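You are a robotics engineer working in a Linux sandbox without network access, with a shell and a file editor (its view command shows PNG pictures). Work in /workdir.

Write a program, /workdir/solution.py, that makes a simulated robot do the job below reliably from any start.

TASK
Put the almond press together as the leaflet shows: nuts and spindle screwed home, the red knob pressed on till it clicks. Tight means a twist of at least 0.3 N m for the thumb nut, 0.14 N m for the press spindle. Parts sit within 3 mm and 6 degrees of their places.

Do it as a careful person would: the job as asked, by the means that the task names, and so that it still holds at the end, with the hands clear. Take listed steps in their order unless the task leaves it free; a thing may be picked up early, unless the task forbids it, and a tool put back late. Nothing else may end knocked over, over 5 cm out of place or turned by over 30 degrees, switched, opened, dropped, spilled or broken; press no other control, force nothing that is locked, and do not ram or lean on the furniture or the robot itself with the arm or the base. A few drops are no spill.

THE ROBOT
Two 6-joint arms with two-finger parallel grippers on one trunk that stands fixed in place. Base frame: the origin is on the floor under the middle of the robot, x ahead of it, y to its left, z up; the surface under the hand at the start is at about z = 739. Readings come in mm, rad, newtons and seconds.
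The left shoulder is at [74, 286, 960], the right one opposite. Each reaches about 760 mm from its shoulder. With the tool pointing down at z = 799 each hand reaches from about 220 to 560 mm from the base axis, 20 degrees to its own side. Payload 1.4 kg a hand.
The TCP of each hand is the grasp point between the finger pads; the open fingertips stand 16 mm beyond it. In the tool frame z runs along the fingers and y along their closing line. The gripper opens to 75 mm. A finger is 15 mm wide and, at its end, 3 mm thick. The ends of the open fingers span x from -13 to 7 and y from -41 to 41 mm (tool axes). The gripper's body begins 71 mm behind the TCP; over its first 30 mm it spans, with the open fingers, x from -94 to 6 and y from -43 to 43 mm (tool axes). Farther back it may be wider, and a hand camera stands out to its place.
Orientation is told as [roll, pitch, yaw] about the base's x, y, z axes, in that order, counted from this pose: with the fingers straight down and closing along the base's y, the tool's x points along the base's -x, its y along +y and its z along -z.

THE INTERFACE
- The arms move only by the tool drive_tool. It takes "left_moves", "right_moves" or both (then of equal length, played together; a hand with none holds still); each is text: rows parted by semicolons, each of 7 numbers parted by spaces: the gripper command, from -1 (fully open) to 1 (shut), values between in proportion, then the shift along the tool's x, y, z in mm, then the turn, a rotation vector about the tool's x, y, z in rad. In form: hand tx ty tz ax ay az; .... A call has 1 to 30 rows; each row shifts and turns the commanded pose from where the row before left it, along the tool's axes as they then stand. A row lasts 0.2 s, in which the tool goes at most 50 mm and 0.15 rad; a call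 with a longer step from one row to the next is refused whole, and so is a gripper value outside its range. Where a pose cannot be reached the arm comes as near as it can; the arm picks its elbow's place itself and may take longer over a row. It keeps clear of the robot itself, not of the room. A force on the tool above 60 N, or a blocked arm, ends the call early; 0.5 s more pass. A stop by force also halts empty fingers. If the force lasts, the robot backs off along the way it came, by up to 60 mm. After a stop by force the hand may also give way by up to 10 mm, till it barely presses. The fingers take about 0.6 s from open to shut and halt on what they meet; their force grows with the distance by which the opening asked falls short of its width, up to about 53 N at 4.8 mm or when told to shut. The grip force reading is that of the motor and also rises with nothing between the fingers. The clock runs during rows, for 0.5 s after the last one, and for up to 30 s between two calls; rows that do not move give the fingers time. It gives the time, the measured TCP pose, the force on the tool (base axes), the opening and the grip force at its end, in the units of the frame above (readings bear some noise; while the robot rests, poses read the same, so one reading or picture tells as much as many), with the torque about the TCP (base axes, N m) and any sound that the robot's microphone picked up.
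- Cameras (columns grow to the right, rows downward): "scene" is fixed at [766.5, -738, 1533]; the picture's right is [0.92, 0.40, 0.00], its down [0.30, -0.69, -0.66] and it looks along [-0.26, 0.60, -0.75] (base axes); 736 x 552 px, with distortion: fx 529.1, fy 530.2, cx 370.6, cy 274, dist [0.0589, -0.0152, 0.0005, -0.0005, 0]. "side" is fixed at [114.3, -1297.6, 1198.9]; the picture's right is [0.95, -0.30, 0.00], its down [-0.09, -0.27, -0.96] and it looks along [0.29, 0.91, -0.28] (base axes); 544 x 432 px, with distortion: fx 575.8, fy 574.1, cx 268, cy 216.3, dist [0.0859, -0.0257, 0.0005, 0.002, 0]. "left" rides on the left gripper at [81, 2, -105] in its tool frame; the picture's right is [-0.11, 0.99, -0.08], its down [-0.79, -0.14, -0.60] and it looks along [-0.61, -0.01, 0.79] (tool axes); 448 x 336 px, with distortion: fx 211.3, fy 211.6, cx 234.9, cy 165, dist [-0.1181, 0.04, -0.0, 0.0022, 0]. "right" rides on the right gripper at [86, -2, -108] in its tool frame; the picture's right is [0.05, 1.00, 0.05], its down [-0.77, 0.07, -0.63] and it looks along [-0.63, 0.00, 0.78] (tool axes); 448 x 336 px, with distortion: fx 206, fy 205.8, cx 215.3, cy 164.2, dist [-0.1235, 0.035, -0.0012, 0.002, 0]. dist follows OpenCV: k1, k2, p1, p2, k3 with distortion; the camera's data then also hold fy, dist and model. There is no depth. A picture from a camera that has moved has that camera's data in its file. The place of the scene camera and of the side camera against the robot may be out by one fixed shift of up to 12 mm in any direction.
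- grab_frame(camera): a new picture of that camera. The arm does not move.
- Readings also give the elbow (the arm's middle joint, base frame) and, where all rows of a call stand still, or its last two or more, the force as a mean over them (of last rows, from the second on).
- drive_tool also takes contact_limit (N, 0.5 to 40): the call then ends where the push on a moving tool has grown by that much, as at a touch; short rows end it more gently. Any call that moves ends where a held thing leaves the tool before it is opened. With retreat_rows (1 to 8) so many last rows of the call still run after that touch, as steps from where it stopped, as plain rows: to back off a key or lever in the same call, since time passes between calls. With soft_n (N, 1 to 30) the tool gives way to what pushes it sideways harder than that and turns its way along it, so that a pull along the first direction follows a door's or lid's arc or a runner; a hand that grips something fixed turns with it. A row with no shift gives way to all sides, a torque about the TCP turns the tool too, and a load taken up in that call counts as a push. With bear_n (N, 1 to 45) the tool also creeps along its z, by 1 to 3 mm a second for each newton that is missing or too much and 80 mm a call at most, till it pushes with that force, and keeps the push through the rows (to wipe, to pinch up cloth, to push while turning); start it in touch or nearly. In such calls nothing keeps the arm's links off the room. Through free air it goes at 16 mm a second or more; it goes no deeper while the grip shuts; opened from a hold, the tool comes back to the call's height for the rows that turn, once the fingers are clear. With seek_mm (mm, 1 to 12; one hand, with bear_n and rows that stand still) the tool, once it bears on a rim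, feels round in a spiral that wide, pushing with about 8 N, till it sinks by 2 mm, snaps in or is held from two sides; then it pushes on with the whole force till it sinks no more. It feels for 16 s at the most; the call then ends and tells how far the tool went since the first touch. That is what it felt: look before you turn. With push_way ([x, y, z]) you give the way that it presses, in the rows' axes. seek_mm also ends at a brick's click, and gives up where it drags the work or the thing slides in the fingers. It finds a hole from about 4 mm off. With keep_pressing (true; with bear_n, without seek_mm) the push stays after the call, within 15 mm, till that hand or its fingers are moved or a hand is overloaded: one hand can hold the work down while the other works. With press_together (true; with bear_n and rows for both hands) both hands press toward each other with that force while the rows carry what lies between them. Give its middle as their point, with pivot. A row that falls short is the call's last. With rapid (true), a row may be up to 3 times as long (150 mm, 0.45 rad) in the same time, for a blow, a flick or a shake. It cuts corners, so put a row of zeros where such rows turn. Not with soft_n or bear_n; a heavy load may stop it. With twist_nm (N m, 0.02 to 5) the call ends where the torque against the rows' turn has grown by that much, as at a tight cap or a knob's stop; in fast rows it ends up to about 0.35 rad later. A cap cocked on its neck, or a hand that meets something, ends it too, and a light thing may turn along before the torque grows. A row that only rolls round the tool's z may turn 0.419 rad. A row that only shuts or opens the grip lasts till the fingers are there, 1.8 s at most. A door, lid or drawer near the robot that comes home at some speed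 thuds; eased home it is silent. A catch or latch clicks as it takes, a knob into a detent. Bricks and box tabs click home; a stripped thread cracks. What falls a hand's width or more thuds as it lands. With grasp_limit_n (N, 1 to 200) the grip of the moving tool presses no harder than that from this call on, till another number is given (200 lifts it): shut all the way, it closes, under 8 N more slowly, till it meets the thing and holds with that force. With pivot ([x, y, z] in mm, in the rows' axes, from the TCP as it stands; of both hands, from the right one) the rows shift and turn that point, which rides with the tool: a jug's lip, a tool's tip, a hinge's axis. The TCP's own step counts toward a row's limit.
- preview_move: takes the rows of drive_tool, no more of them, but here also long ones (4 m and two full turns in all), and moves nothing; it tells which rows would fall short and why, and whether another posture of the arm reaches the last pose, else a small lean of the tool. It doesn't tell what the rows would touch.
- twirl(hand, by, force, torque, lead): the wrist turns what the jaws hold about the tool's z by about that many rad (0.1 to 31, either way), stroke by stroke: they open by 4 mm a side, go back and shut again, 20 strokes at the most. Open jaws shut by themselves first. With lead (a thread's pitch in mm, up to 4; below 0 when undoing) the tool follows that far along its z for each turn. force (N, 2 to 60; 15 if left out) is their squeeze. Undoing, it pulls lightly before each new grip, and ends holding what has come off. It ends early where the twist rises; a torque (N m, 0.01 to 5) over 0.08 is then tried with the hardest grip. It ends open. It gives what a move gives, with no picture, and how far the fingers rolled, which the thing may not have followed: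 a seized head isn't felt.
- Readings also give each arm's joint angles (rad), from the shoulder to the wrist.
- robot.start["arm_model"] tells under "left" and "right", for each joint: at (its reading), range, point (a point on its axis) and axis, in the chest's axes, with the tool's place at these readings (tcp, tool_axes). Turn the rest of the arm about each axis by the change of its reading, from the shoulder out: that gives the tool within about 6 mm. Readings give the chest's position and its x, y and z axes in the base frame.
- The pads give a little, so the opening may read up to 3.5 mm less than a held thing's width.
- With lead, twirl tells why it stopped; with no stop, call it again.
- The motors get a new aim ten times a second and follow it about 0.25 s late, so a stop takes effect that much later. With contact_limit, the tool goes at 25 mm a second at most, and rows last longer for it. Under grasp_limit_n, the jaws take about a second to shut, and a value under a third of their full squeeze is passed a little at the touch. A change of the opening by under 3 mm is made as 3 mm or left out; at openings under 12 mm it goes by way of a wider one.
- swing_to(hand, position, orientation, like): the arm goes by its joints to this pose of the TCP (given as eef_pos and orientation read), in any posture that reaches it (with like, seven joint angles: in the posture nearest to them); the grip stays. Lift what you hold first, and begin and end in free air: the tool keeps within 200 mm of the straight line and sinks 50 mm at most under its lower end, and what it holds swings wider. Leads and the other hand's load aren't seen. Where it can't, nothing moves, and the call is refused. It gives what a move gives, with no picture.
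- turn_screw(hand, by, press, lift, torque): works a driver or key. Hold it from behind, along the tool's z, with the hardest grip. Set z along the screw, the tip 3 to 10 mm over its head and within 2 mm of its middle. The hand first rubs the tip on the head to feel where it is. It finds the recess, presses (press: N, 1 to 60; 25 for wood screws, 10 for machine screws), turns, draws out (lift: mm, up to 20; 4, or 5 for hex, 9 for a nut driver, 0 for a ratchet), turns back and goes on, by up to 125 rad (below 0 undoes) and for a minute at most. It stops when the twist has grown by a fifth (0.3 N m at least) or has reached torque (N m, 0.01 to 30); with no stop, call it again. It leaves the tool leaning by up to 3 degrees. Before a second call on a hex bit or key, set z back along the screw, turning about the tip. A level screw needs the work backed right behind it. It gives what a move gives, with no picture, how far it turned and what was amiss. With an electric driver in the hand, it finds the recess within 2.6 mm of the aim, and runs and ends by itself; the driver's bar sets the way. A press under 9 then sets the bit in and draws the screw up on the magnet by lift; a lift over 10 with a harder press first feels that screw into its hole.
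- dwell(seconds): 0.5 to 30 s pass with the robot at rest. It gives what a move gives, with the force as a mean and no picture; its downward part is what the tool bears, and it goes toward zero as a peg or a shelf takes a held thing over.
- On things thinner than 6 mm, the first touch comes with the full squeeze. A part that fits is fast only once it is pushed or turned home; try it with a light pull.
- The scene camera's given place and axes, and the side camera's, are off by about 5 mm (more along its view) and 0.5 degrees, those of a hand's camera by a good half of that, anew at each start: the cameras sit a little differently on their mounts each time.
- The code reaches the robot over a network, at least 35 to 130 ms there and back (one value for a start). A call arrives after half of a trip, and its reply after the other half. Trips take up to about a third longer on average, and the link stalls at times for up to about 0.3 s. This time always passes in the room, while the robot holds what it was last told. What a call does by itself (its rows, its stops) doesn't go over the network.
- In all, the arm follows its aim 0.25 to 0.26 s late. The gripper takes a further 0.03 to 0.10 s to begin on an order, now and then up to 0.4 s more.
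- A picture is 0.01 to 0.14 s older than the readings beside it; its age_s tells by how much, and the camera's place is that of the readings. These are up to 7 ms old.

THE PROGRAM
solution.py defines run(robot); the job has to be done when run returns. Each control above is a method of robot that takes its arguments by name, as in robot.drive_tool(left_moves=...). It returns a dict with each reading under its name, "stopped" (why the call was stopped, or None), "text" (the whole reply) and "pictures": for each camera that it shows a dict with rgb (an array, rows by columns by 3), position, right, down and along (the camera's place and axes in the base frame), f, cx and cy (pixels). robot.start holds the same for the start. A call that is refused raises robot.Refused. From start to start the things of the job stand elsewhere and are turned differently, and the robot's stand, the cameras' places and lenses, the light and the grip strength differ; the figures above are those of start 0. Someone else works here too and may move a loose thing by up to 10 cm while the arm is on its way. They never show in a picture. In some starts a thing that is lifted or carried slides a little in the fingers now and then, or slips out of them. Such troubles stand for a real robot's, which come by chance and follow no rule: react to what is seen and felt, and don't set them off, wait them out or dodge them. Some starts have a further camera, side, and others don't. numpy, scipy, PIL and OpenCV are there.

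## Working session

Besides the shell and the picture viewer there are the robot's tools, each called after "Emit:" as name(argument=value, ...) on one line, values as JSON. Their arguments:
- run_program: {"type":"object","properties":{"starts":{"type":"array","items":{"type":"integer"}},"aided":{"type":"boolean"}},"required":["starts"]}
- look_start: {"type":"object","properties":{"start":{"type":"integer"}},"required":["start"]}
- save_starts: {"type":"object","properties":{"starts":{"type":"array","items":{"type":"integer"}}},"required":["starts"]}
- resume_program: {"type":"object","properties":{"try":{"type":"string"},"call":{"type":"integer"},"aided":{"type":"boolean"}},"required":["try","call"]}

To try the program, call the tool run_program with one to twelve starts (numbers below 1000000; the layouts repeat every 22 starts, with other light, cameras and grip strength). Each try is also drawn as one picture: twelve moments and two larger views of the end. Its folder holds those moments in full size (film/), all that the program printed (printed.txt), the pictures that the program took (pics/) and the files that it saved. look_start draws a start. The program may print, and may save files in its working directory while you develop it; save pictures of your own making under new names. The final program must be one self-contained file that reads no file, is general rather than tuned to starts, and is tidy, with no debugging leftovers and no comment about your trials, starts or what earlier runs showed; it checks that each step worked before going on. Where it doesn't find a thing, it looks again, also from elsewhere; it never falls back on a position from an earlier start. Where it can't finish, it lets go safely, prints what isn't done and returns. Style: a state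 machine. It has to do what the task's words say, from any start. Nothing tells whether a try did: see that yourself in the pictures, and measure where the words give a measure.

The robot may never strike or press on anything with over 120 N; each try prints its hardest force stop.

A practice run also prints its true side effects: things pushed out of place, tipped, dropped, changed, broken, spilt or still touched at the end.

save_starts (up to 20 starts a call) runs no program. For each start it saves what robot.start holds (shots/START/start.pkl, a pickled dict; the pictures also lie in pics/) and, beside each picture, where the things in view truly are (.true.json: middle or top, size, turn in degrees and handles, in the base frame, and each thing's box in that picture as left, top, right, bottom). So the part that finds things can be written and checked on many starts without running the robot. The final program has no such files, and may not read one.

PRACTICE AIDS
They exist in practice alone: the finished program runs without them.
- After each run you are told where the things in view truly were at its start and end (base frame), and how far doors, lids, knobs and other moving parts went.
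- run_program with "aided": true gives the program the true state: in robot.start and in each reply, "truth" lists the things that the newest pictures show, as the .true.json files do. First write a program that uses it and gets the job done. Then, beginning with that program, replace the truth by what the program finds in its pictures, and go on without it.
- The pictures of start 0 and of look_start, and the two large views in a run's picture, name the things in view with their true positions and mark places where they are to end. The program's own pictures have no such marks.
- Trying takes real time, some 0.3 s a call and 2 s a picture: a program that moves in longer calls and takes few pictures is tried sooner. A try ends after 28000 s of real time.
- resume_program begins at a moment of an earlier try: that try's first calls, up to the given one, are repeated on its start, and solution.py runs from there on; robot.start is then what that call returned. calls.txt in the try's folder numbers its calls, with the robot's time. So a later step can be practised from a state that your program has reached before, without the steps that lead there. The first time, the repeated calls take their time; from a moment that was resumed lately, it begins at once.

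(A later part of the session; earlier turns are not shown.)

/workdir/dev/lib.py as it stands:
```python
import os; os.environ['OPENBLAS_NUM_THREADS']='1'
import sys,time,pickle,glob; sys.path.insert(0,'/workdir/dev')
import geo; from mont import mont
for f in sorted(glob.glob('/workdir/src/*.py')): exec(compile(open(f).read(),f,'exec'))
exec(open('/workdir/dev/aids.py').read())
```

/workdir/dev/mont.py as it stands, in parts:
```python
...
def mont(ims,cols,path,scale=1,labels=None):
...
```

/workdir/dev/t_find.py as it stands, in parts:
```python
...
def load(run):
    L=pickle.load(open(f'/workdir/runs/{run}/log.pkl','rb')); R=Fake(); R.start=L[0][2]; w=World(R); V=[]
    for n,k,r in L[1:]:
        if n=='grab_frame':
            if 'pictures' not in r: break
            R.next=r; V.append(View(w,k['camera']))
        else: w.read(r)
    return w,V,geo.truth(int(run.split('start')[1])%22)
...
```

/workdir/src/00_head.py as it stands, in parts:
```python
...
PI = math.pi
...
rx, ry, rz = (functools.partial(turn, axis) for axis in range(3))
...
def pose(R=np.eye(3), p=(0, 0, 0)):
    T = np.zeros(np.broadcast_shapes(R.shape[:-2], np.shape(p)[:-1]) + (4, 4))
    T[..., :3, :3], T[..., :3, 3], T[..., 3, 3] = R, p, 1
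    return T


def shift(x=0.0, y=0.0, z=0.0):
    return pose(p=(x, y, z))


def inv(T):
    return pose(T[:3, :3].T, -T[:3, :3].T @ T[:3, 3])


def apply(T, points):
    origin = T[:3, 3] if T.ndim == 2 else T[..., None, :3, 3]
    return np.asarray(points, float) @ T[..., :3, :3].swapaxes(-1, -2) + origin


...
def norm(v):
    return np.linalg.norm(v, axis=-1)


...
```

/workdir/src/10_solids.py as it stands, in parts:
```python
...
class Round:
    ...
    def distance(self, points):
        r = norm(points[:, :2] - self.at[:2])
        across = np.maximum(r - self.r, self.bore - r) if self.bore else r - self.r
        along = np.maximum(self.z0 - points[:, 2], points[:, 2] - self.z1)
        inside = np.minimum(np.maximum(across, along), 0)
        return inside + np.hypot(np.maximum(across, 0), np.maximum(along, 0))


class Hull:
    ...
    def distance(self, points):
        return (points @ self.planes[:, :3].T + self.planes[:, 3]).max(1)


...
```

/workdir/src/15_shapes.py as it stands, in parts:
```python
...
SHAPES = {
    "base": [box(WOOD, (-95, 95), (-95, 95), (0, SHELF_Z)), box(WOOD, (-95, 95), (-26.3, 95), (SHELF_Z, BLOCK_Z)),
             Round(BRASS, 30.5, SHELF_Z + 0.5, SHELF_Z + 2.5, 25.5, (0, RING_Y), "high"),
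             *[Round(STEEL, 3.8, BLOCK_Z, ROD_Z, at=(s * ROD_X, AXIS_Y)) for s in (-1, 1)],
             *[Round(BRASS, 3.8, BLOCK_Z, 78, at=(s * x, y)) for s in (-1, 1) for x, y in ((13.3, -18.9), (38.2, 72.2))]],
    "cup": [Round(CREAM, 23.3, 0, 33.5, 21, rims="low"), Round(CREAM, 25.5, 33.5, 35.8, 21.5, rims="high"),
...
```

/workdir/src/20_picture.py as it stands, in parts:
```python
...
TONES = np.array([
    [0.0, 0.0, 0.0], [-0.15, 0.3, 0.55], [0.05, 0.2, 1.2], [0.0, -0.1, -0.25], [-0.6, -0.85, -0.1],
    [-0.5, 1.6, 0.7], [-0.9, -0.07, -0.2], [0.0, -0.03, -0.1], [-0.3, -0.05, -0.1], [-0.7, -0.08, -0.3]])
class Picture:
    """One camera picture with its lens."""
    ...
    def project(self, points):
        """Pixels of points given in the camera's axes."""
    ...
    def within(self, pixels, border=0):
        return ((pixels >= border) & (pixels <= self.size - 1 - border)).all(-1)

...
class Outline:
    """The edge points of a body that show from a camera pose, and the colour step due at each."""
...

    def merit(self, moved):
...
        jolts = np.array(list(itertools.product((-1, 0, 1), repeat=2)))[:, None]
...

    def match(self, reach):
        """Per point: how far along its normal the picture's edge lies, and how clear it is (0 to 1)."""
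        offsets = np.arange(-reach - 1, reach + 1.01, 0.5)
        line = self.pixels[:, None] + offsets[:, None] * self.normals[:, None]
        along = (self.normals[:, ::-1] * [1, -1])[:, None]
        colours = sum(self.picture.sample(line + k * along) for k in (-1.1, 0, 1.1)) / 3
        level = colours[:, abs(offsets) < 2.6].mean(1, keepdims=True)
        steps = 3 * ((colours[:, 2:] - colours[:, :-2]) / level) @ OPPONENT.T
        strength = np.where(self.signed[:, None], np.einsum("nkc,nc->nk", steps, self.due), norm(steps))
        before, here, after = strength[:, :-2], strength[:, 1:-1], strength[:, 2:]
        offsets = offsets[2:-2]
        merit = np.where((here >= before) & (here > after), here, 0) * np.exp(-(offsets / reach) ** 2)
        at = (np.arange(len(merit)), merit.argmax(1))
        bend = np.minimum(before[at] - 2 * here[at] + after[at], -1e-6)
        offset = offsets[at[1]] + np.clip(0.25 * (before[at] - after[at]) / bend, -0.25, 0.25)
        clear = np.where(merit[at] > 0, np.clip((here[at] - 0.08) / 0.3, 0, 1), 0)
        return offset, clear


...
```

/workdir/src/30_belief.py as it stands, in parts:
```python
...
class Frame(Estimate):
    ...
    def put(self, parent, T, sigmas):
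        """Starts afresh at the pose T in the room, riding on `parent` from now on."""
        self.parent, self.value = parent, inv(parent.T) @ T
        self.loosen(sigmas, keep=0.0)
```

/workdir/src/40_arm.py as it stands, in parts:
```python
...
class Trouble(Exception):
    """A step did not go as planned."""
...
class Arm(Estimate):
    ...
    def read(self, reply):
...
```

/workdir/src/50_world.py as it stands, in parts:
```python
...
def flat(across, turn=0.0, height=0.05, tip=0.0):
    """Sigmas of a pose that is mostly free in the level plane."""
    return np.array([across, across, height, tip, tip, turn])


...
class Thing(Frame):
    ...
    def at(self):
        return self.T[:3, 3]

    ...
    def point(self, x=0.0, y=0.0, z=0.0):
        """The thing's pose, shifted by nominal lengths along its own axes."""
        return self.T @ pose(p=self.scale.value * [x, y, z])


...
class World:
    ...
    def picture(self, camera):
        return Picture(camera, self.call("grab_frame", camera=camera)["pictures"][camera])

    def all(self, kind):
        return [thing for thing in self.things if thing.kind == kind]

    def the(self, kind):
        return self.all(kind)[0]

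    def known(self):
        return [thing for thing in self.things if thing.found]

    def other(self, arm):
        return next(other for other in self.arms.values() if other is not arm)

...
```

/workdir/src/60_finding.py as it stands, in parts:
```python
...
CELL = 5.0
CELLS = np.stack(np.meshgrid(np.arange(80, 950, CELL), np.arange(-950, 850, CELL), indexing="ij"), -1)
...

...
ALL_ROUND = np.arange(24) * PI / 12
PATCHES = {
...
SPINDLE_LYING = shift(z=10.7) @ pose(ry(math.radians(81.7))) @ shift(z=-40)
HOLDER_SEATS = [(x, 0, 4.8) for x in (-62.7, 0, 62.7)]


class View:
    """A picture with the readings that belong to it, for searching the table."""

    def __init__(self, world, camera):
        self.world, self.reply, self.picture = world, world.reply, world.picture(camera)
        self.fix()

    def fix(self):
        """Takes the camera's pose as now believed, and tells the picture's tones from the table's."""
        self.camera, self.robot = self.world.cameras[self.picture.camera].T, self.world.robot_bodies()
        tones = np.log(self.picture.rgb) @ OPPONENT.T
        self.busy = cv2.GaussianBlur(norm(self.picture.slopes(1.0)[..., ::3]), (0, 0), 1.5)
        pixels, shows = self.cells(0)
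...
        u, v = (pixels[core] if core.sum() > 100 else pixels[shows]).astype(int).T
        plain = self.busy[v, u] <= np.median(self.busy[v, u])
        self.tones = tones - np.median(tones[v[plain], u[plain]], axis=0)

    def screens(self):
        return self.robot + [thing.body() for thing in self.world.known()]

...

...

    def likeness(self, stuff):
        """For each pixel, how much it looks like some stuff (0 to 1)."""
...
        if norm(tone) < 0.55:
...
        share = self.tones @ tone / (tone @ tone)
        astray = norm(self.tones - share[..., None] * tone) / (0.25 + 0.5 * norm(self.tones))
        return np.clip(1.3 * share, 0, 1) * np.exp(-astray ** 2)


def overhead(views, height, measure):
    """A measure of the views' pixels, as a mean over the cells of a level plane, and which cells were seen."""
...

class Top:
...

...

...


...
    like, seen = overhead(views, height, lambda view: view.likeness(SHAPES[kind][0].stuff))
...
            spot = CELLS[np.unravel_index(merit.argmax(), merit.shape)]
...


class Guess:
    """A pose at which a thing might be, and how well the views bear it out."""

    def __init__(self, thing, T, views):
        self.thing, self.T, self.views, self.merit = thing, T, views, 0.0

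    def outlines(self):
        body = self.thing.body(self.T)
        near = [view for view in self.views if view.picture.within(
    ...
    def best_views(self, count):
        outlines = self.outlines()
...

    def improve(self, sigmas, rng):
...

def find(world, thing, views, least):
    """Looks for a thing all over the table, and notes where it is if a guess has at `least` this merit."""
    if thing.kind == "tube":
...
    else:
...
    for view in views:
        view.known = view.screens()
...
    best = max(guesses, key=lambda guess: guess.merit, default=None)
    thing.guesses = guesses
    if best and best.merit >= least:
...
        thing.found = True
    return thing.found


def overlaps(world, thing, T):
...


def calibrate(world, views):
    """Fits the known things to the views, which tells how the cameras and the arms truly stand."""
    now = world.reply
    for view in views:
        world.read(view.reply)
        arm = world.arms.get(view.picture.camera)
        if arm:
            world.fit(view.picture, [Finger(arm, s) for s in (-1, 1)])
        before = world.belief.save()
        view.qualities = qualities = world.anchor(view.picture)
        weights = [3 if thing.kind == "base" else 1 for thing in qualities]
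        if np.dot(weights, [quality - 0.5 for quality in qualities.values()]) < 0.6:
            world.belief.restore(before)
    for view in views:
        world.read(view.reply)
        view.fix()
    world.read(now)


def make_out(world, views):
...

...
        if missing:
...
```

View /workdir/v/a.png

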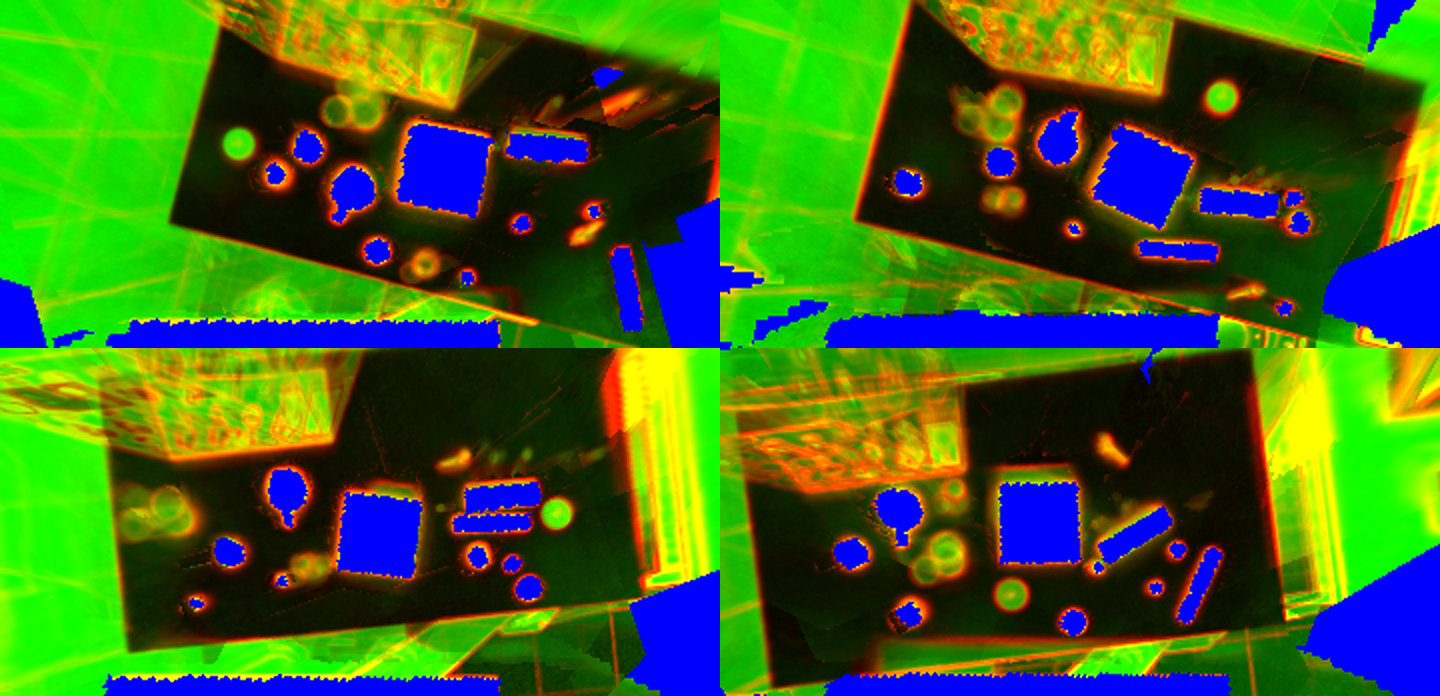

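```bash
cd /workdir && python3 - <<'E'
s=open('/workdir/src/60_finding.py').read()
a=s.index('# For each kind, the boldest'); b=s.index('class View')
s=s[:a]+'''# For each kind, the boldest and largest first: the height and the half sides (or the radius) of the patch that it
# makes when seen from above, and the bearings to try it at.
ALL_ROUND = np.arange(24) * PI / 12
PATCHES = {
    "knob": (10, [27], [0]), "pan": (12, [46], ALL_ROUND), "yoke": (10, [94, 16], ALL_ROUND[:12]),
    "base": (30, [100, 100], ALL_ROUND), "leaflet": (0, [200, 60], np.radians(np.arange(-135, -44, 5))),
    "strainer": (18, [27], [0]), "holder": (20, [92, 28], ALL_ROUND[:12]), "tube": (0, [], [0]),
    "basket": (30, [42], [0]), "ram": (12, [33], [0]), "sieve": (3, [38], [0]), "nut": (10, [14], [0]),
    "cap": (8, [16], [0]), "cup": (20, [28], [0]), "spindle": (10, [40, 13], ALL_ROUND)}
BOLD = ("knob", "pan", "yoke", "base", "strainer", "nut")
SPINDLE_LYING = shift(z=10.7) @ pose(ry(math.radians(81.7))) @ shift(z=-40)
HOLDER_SEATS = [(x, 0, 4.8) for x in (-62.7, 0, 62.7)]


'''+s[b:]
a=s.index('        tone, busy = np.float32'); b=s.index('        share = self.tones')
s=s[:a]+'''        tone = np.float32(TONES[stuff])
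        if norm(tone) < 0.55:
            return self.oddness()
'''+s[b:]
s=s.replace('''    def likeness(self, stuff):''','''    def oddness(self):
        """For each pixel, how unlike the bare table it is (0 to 1)."""
        return np.minimum(np.maximum(self.busy / 0.25, norm(self.tones * np.float32([1, 3, 2]))), 1)

    def likeness(self, stuff):''')
a=s.index('def likely_spots'); b=s.index('class Guess')
s=s[:a]+'''class Top:
    """The table's top: the rectangle round the largest plain patch in the views."""

    def __init__(self, views):
        oddness, seen = overhead(views, 0, View.oddness)
        patches, _ = ndimage.label(ndimage.binary_opening(seen & (oddness < 0.5), iterations=4))
        plain = patches == 1 + np.bincount(patches[CORE], minlength=2)[1:].argmax()
        if not plain.any():
            raise Trouble("no table top in view")
        self.outline = cv2.convexHull(np.float32(CELLS[plain]))

    def inside(self, point):
        """How far a point lies within the top's edge."""
        return cv2.pointPolygonTest(self.outline, (float(point[0]), float(point[1])), True)


def likely_poses(world, views, kind):
    """Poses on the table at which a patch of this kind's colour and size stands out most."""
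    height, halves, yaws = PATCHES[kind]
    like, seen = overhead(views, height, lambda view: view.likeness(SHAPES[kind][0].stuff))
    n = round(norm(halves) / CELL) + 6
    around = CELL * np.stack(np.mgrid[-n:n + 1, -n:n + 1], -1)
    resting = {"spindle": SPINDLE_LYING, "leaflet": shift(y=-60)}.get(kind, np.eye(4))
    corners = np.int32((world.top.outline[:, 0] - CELLS[0, 0])[:, ::-1] / CELL)
    on_top = cv2.dilate(cv2.fillConvexPoly(np.zeros_like(like), corners, 1), np.ones((9, 9)))
    for yaw in yaws:
        beyond = norm(around) - halves if len(halves) == 1 else (abs(around @ rz(yaw)[:2, :2]) - halves).max(-1)
        inner, outer = np.float32(beyond <= 1), np.float32((beyond > 1) & (beyond < 27))
        like_in, like_out, seen_in, seen_out = (cv2.filter2D(np.float32(cells), -1, kernel / kernel.sum())
                                                for cells in (like, seen) for kernel in (inner, outer))
        merit = on_top * (like_in / (seen_in + 0.2) - (like_out + 0.02) / (seen_out + 0.05))
        for _ in range(6 if len(yaws) == 1 else 2 if kind == "spindle" else 1):
            spot = CELLS[np.unravel_index(merit.argmax(), merit.shape)]
            yield merit.max(), pose(rz(yaw), [*spot, world.level]) @ resting
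            merit[norm(CELLS - spot) < 35] = 0


'''+s[b:]
a=s.index('def resting_poses'); b=s.index('def calibrate')
s=s[:a]+'''def find(world, thing, views, least):
    """Looks for a thing all over the table, and notes where it is if a guess has at `least` this merit."""
    if thing.kind == "tube":
        holder = world.the("holder")
        likely = [(1.0, holder.point(*seat)) for seat in HOLDER_SEATS if holder.found]
    else:
        likely = list(likely_poses(world, views, thing.kind))
    likely = [(merit, T) for merit, T in likely if merit > 0.03 and not overlaps(world, thing, T)]
    likely = [T for merit, T in likely if merit > 0.3 * max(merit for merit, _ in likely)]
    for view in views:
        view.known = view.screens()
    turn = 0.06 * (len(PATCHES[thing.kind][2]) > 1)
    guesses, chosen = [], {}
    for T in likely:
        cell = tuple(thing.body(T).middle[:2] // 60)
        if cell not in chosen:
            chosen[cell] = Guess(thing, T, views).best_views(6)
        sigmas = flat(2 if thing.kind == "tube" else min(4 + 0.1 * thing.body().extent, 18), 1.5 * turn)
        guesses.append((Guess(thing, T, chosen[cell][:2]).improve(sigmas, world.rng), chosen[cell]))
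    guesses = [Guess(thing, guess.T, shown).improve(flat(2, turn / 2), world.rng)
               for guess, shown in sorted(guesses, key=lambda pair: -pair[0].merit)[:5]]
    best = max(guesses, key=lambda guess: guess.merit, default=None)
    thing.guesses = guesses
    if best and best.merit >= least:
        thing.put(world.table, best.T, flat(8, turn))
        thing.found = True
    return thing.found


def overlaps(world, thing, T):
    middle = thing.body(T).middle
    return any(body.distance(middle[None])[0] < 3 or norm(body.middle - middle) < 25
               for body in (other.body() for other in world.known()))


'''+s[b:]
s=s.replace('''indexing="ij"), -1)
''','''indexing="ij"), -1)
CORE = (abs(CELLS - [480, -50]) < [200, 480]).all(-1)
''').replace("core = shows & (abs(CELLS - [480, -50]) < [200, 480]).all(-1)","core = shows & CORE")
a=s.index('def make_out')
s=s[:a]+'''def make_out(world, views):
    """Finds the bold things in the fixed camera's views, sets the other views by them, and finds the rest."""
    def richness(view):
        shown = sum(Outline(view.picture, view.camera, thing.body(), view.robot).shown for thing in world.known())
        return shown + 100 * (view.picture.camera == "scene")

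    for cameras, kinds, least in (("scene", BOLD, 0.42), ("scene left right", PATCHES, 0.38),
                                  ("scene left right", PATCHES, 0.25)):
        missing = [thing for kind in kinds for thing in world.all(kind) if not thing.found]
        if missing:
            used = [view for view in views if view.picture.camera in cameras]
            world.top = Top(used)
            for thing in missing:
                find(world, thing, used, least)
            calibrate(world, sorted(views, key=richness, reverse=True))
'''
open('/workdir/src/60_finding.py','w').write(s)
s=open('/workdir/src/20_picture.py').read()
a=s.index('    def merit(self'); b=s.index('    def match(self')
s=s[:a]+'''    def merit(self, moved):
        """How well the border runs along edges once its pixels are moved, give or take a pixel."""
        jolts = np.array(list(itertools.product((-1, 0, 1), repeat=2)))[:, None]
        u, v = np.clip(np.rint(self.pixels + moved + jolts).astype(int), 0, self.picture.size - 1).transpose(2, 0, 1)
        slopes = self.picture.slopes(1.0)[v, u].reshape(9, -1, 2, 3)
        across, along = (np.einsum("tnic,ni->tnc", slopes, way) for way in (self.normals, self.normals[:, ::-1] * [1, -1]))
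        step = np.where(self.signed, (across * self.due).sum(-1), norm(across))
        return ((step - norm(along)) / (norm(across) + norm(along) + 0.1))[:, self.border].mean(1).max()

'''+s[b:]
open('/workdir/src/20_picture.py','w').write(s)
E
python3 dev/t_find.py 007_start45 007_start49 > /tmp/a.txt & python3 dev/t_find.py 007_start46 007_start47 007_start48; wait; cat /tmp/a.txt
```

```text
007_start46 knob 0.72/0.00; pan 0.68/0.50; yoke? 0.41/0.00; base? 0.36/0.07; strainer 0.52/0.00; nut? 0.41/0.25; nut? 0.41/0.25; yoke 0.42/0.00; base 0.41/0.09; leaflet? 0.34/0.15; holder 0.43/0.20; tube 0.39/0.23; tube? 0.26/0.00; basket 0.53/0.26; ram 0.57/0.02; sieve 0.67/0.15; nut 0.47/0.38; nut? 0.36/0.07; cap 0.67/0.14; cup? 0.34/0.16; spindle? 0.26/0.25 WRONG327; leaflet 0.34/0.16; tube 0.27/0.00; nut 0.38/0.09; cup 0.32/0.21; spindle 0.25/0.24 WRONG321; 
  29s scale 0.963 0.967 z -0.9 err [-6.65 21.94 -0.9 ] [34.13 69.12  0.28] Q [0.84 0.85 0.77 0.72 0.69 0.75 0.84 0.91 0.89 0.87 0.88 0.71 0.86] missing []
007_start47 knob 0.69/0.00 WRONG32; pan 0.68/0.45; yoke 0.56/0.07; base? 0.31/0.01; strainer 0.42/0.00; nut 0.42/0.40; nut? 0.40/0.02; base? 0.34/0.01; leaflet? 0.34/0.21; holder? 0.35/0.25; tube none; tube none; basket? 0.23/0.22 WRONG585; ram 0.59/0.01; sieve 0.67/0.25; nut 0.51/0.00; cap 0.66/0.26; cup 0.46/0.23; spindle? 0.16/0.15; base 0.34/0.00; leaflet? 0.05/0.05; holder 0.38/0.00; tube 0.38/0.32; tube 0.33/0.00; basket 0.57/0.11; spindle? 0.19/0.19 WRONG237; 
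  31s scale 0.975 0.969 z -1.7 err [-11.65   6.45  -1.74] [1.43 1.57 0.26] Q [0.9  0.93 0.86 0.91 0.89 0.82 0.8  0.89 0.92 0.85 0.86 0.87 0.9 ] missing ['spindle', 'leaflet']
007_start48 knob 0.78/0.00; pan 0.67/0.51; yoke 0.53/0.12; base? 0.41/0.05; strainer 0.47/0.00; nut 0.54/0.40; nut? 0.38/0.00; base 0.43/0.03; leaflet? 0.19/0.11; holder 0.48/0.05; tube 0.43/0.40; tube 0.40/0.00; basket? 0.08/0.07 WRONG665; ram? -0.01/0.00 WRONG621; sieve? 0.21/0.13 WRONG227; nut 0.46/0.00; cap 0.72/0.14; cup? 0.14/0.10 WRONG654; spindle? 0.27/0.14; leaflet 0.68/0.66; basket 0.57/0.14; ram 0.59/0.00; sieve 0.53/0.49; cup 0.33/0.05; spindle 0.27/0.25; 
  29s scale 0.991 0.990 z -0.8 err [-0.29  0.36 -1.19] [2.82 1.69 0.3 ] Q [0.89 0.74 0.87 0.83 0.77 0.79 0.86 0.72 0.91 0.86 0.88 0.81 0.89] missing []
007_start45 knob 0.76/0.00; pan 0.54/0.44; yoke? 0.37/0.00; base? 0.33/0.01; strainer 0.50/0.00; nut 0.53/0.49; nut 0.48/0.00; yoke 0.41/0.00; base 0.40/0.00; leaflet? 0.15/0.12; holder 0.42/0.41 WRONG469; tube? 0.00/0.00 WRONG480; tube? 0.00/0.00 WRONG480; basket? 0.29/0.20 WRONG334; ram 0.54/0.04; sieve 0.66/0.25; cap 0.62/0.24; cup 0.49/0.18; spindle? 0.27/0.26; leaflet? 0.17/0.16; tube? 0.00/0.00 WRONG466; tube? 0.00/0.00 WRONG466; basket? 0.19/0.11 WRONG531; spindle 0.32/0.30 WRONG341; 
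  25s scale 1.010 1.010 z -1.0 err [  6.09 -59.09  -1.13] [ 42.95 143.8    0.27] Q [0.91 0.9  0.92 0.87 0.87 0.89 0.96 0.93 0.87 0.75 0.93 0.96 0.91] missing ['basket', 'tube', 'leaflet', 'tube']
007_start49 knob 0.70/0.00; pan 0.70/0.51; yoke 0.50/0.01; base? 0.34/0.00; strainer 0.51/0.02; nut 0.51/0.45; nut 0.44/0.03; base? 0.38/0.03; leaflet? 0.20/0.12; holder 0.55/0.47; tube 0.50/0.40; tube 0.40/0.00; basket 0.56/0.21; ram 0.52/0.00; sieve 0.65/0.14; cap 0.67/0.21; cup 0.42/0.17; spindle? 0.37/0.26; base 0.40/0.01; leaflet 0.42/0.18; spindle 0.30/0.21; 
  28s scale 0.975 0.974 z -0.1 err [-3.46  4.81 -0.3 ] [1.52 1.45 0.23] Q [0.9  0.85 0.8  0.   1.   0.82 0.82 0.82 0.84 0.89 0.85 0.81 0.88] missing []
```

View /workdir/v/a.png

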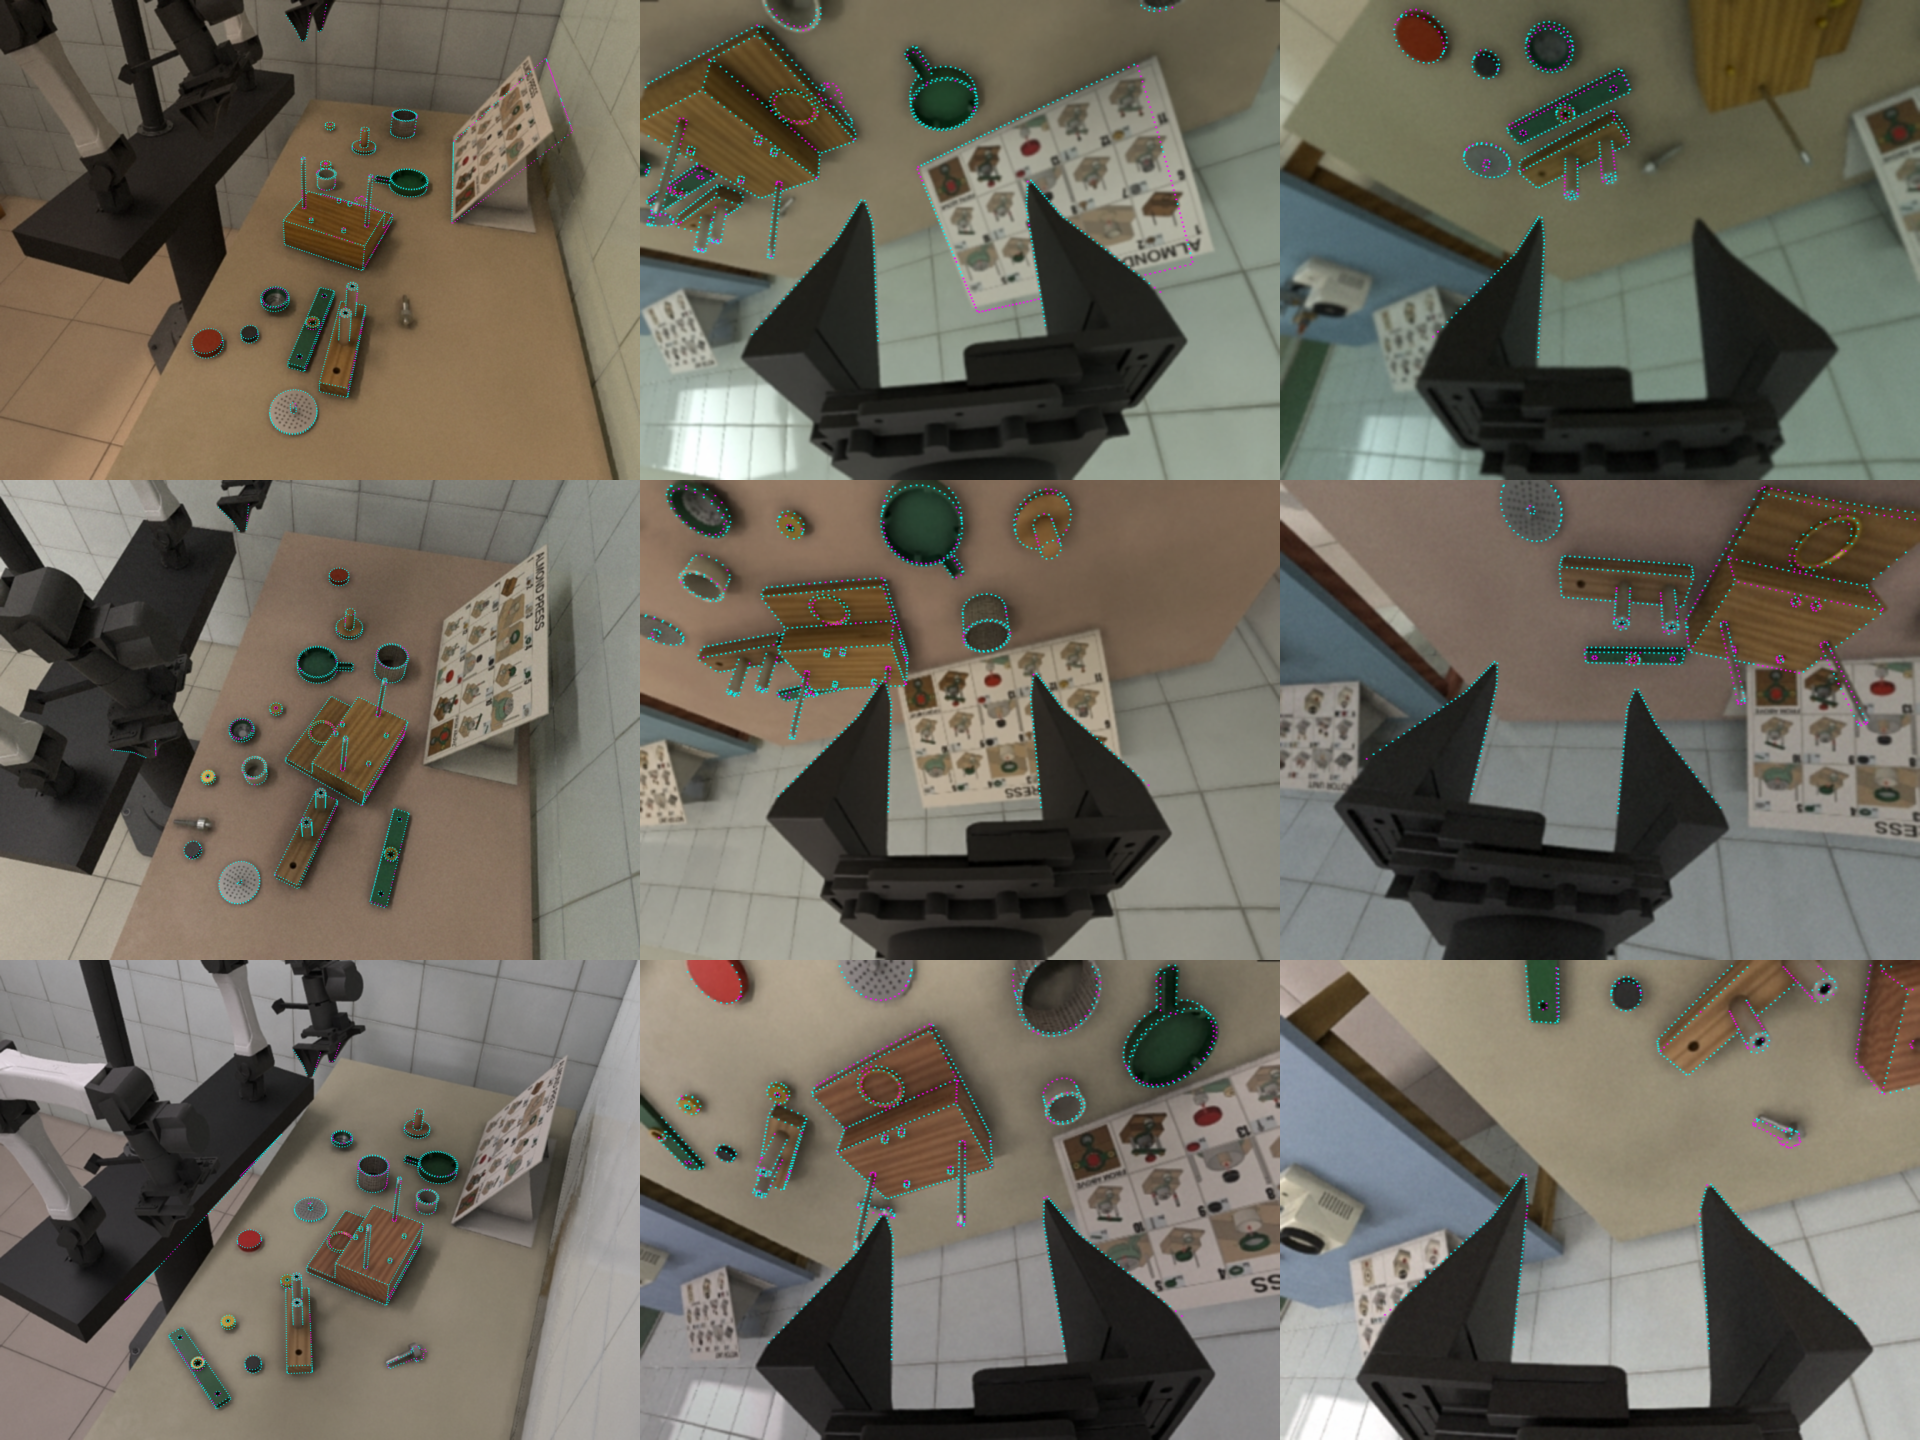

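```bash
cd /workdir && cat > dev/t_zoom.py <<'E'
exec(open('/workdir/dev/lib.py').read())
R=pickle.load(open('dev/cal.pkl','rb')); ims=[]
for kind,pt,rad,n in (('spindle',(0,0,40),50,3),('tube',(0,0,65),50,1),('base',(75,33.6,180),35,2)):
  for r in R[:5]:
    SS=pickle.load(open(f"runs/{r['run']}/shots.pkl",'rb')); T=[T for a,T in r['W'] if a==kind][0]; p=apply(T,np.array(pt)*r['k']); c=[]
    for v in r['V']:
        P=Picture(v['cam'],SS[v['n']]['pic']); x=apply(inv(v['C']),p); u=P.project(x); h=int(rad*P.focus[0]/x[2])
        if v['qual']>.6 and h>0 and P.within(u,h) and (u[1]<150 or 185<u[0]<250 and u[1]<215): c.append((h,u,SS[v['n']]['pic']['rgb']))
    for h,u,im in sorted(c,key=lambda x:-x[0])[:2*n:2]: x,y=u.astype(int); ims.append(cv2.resize(im[y-h:y+h,x-h:x+h],(200,200),interpolation=cv2.INTER_CUBIC)[::-1,::-1])
mont(ims,8,'v/a.png')
E
python3 dev/t_zoom.py
```

```text
(no output)
```

View /workdir/v/a.png

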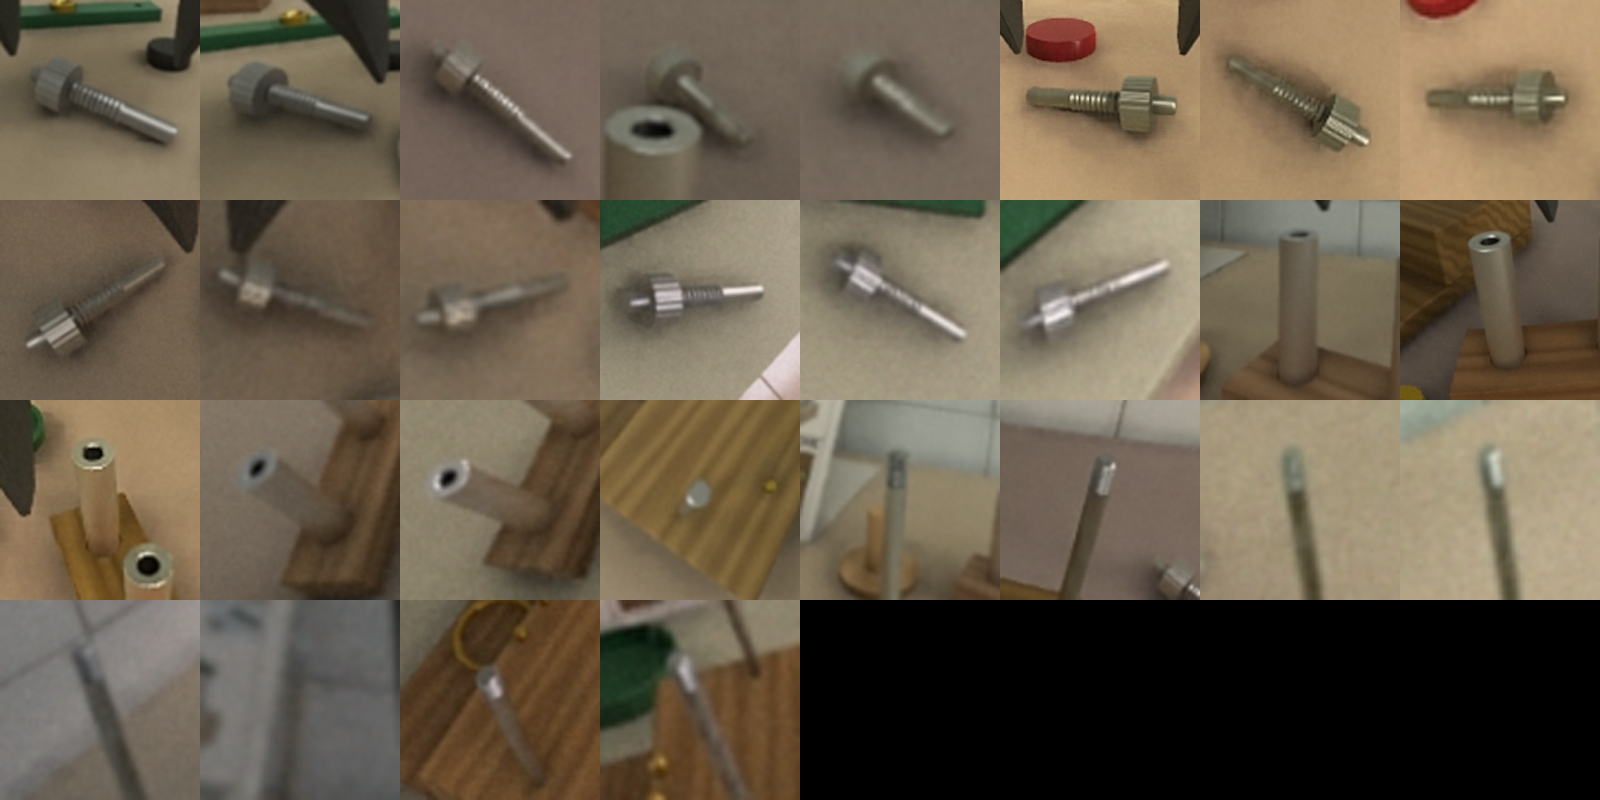

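```bash
cd /workdir && wc -l src/* dev/*.py
```

```text
   98 src/00_head.py
  133 src/10_solids.py
   44 src/15_shapes.py
  169 src/20_picture.py
   91 src/30_belief.py
   58 src/35_kinematics.py
  240 src/40_arm.py
  203 src/50_world.py
   83 src/55_routes.py
  212 src/60_finding.py
   13 dev/aids.py
    7 dev/build.py
   59 dev/fit0.py
   38 dev/fit1.py
   43 dev/fit2.py
   24 dev/fit3.py
   17 dev/fit4.py
   50 dev/geo.py
   24 dev/harness.py
    5 dev/lib.py
    9 dev/mont.py
   34 dev/shapes_p.py
   26 dev/t_find.py
   16 dev/t_leaf.py
   10 dev/t_zoom.py
   19 dev/x_survey.py
   45 dev/xarm.py
 1770 total
```

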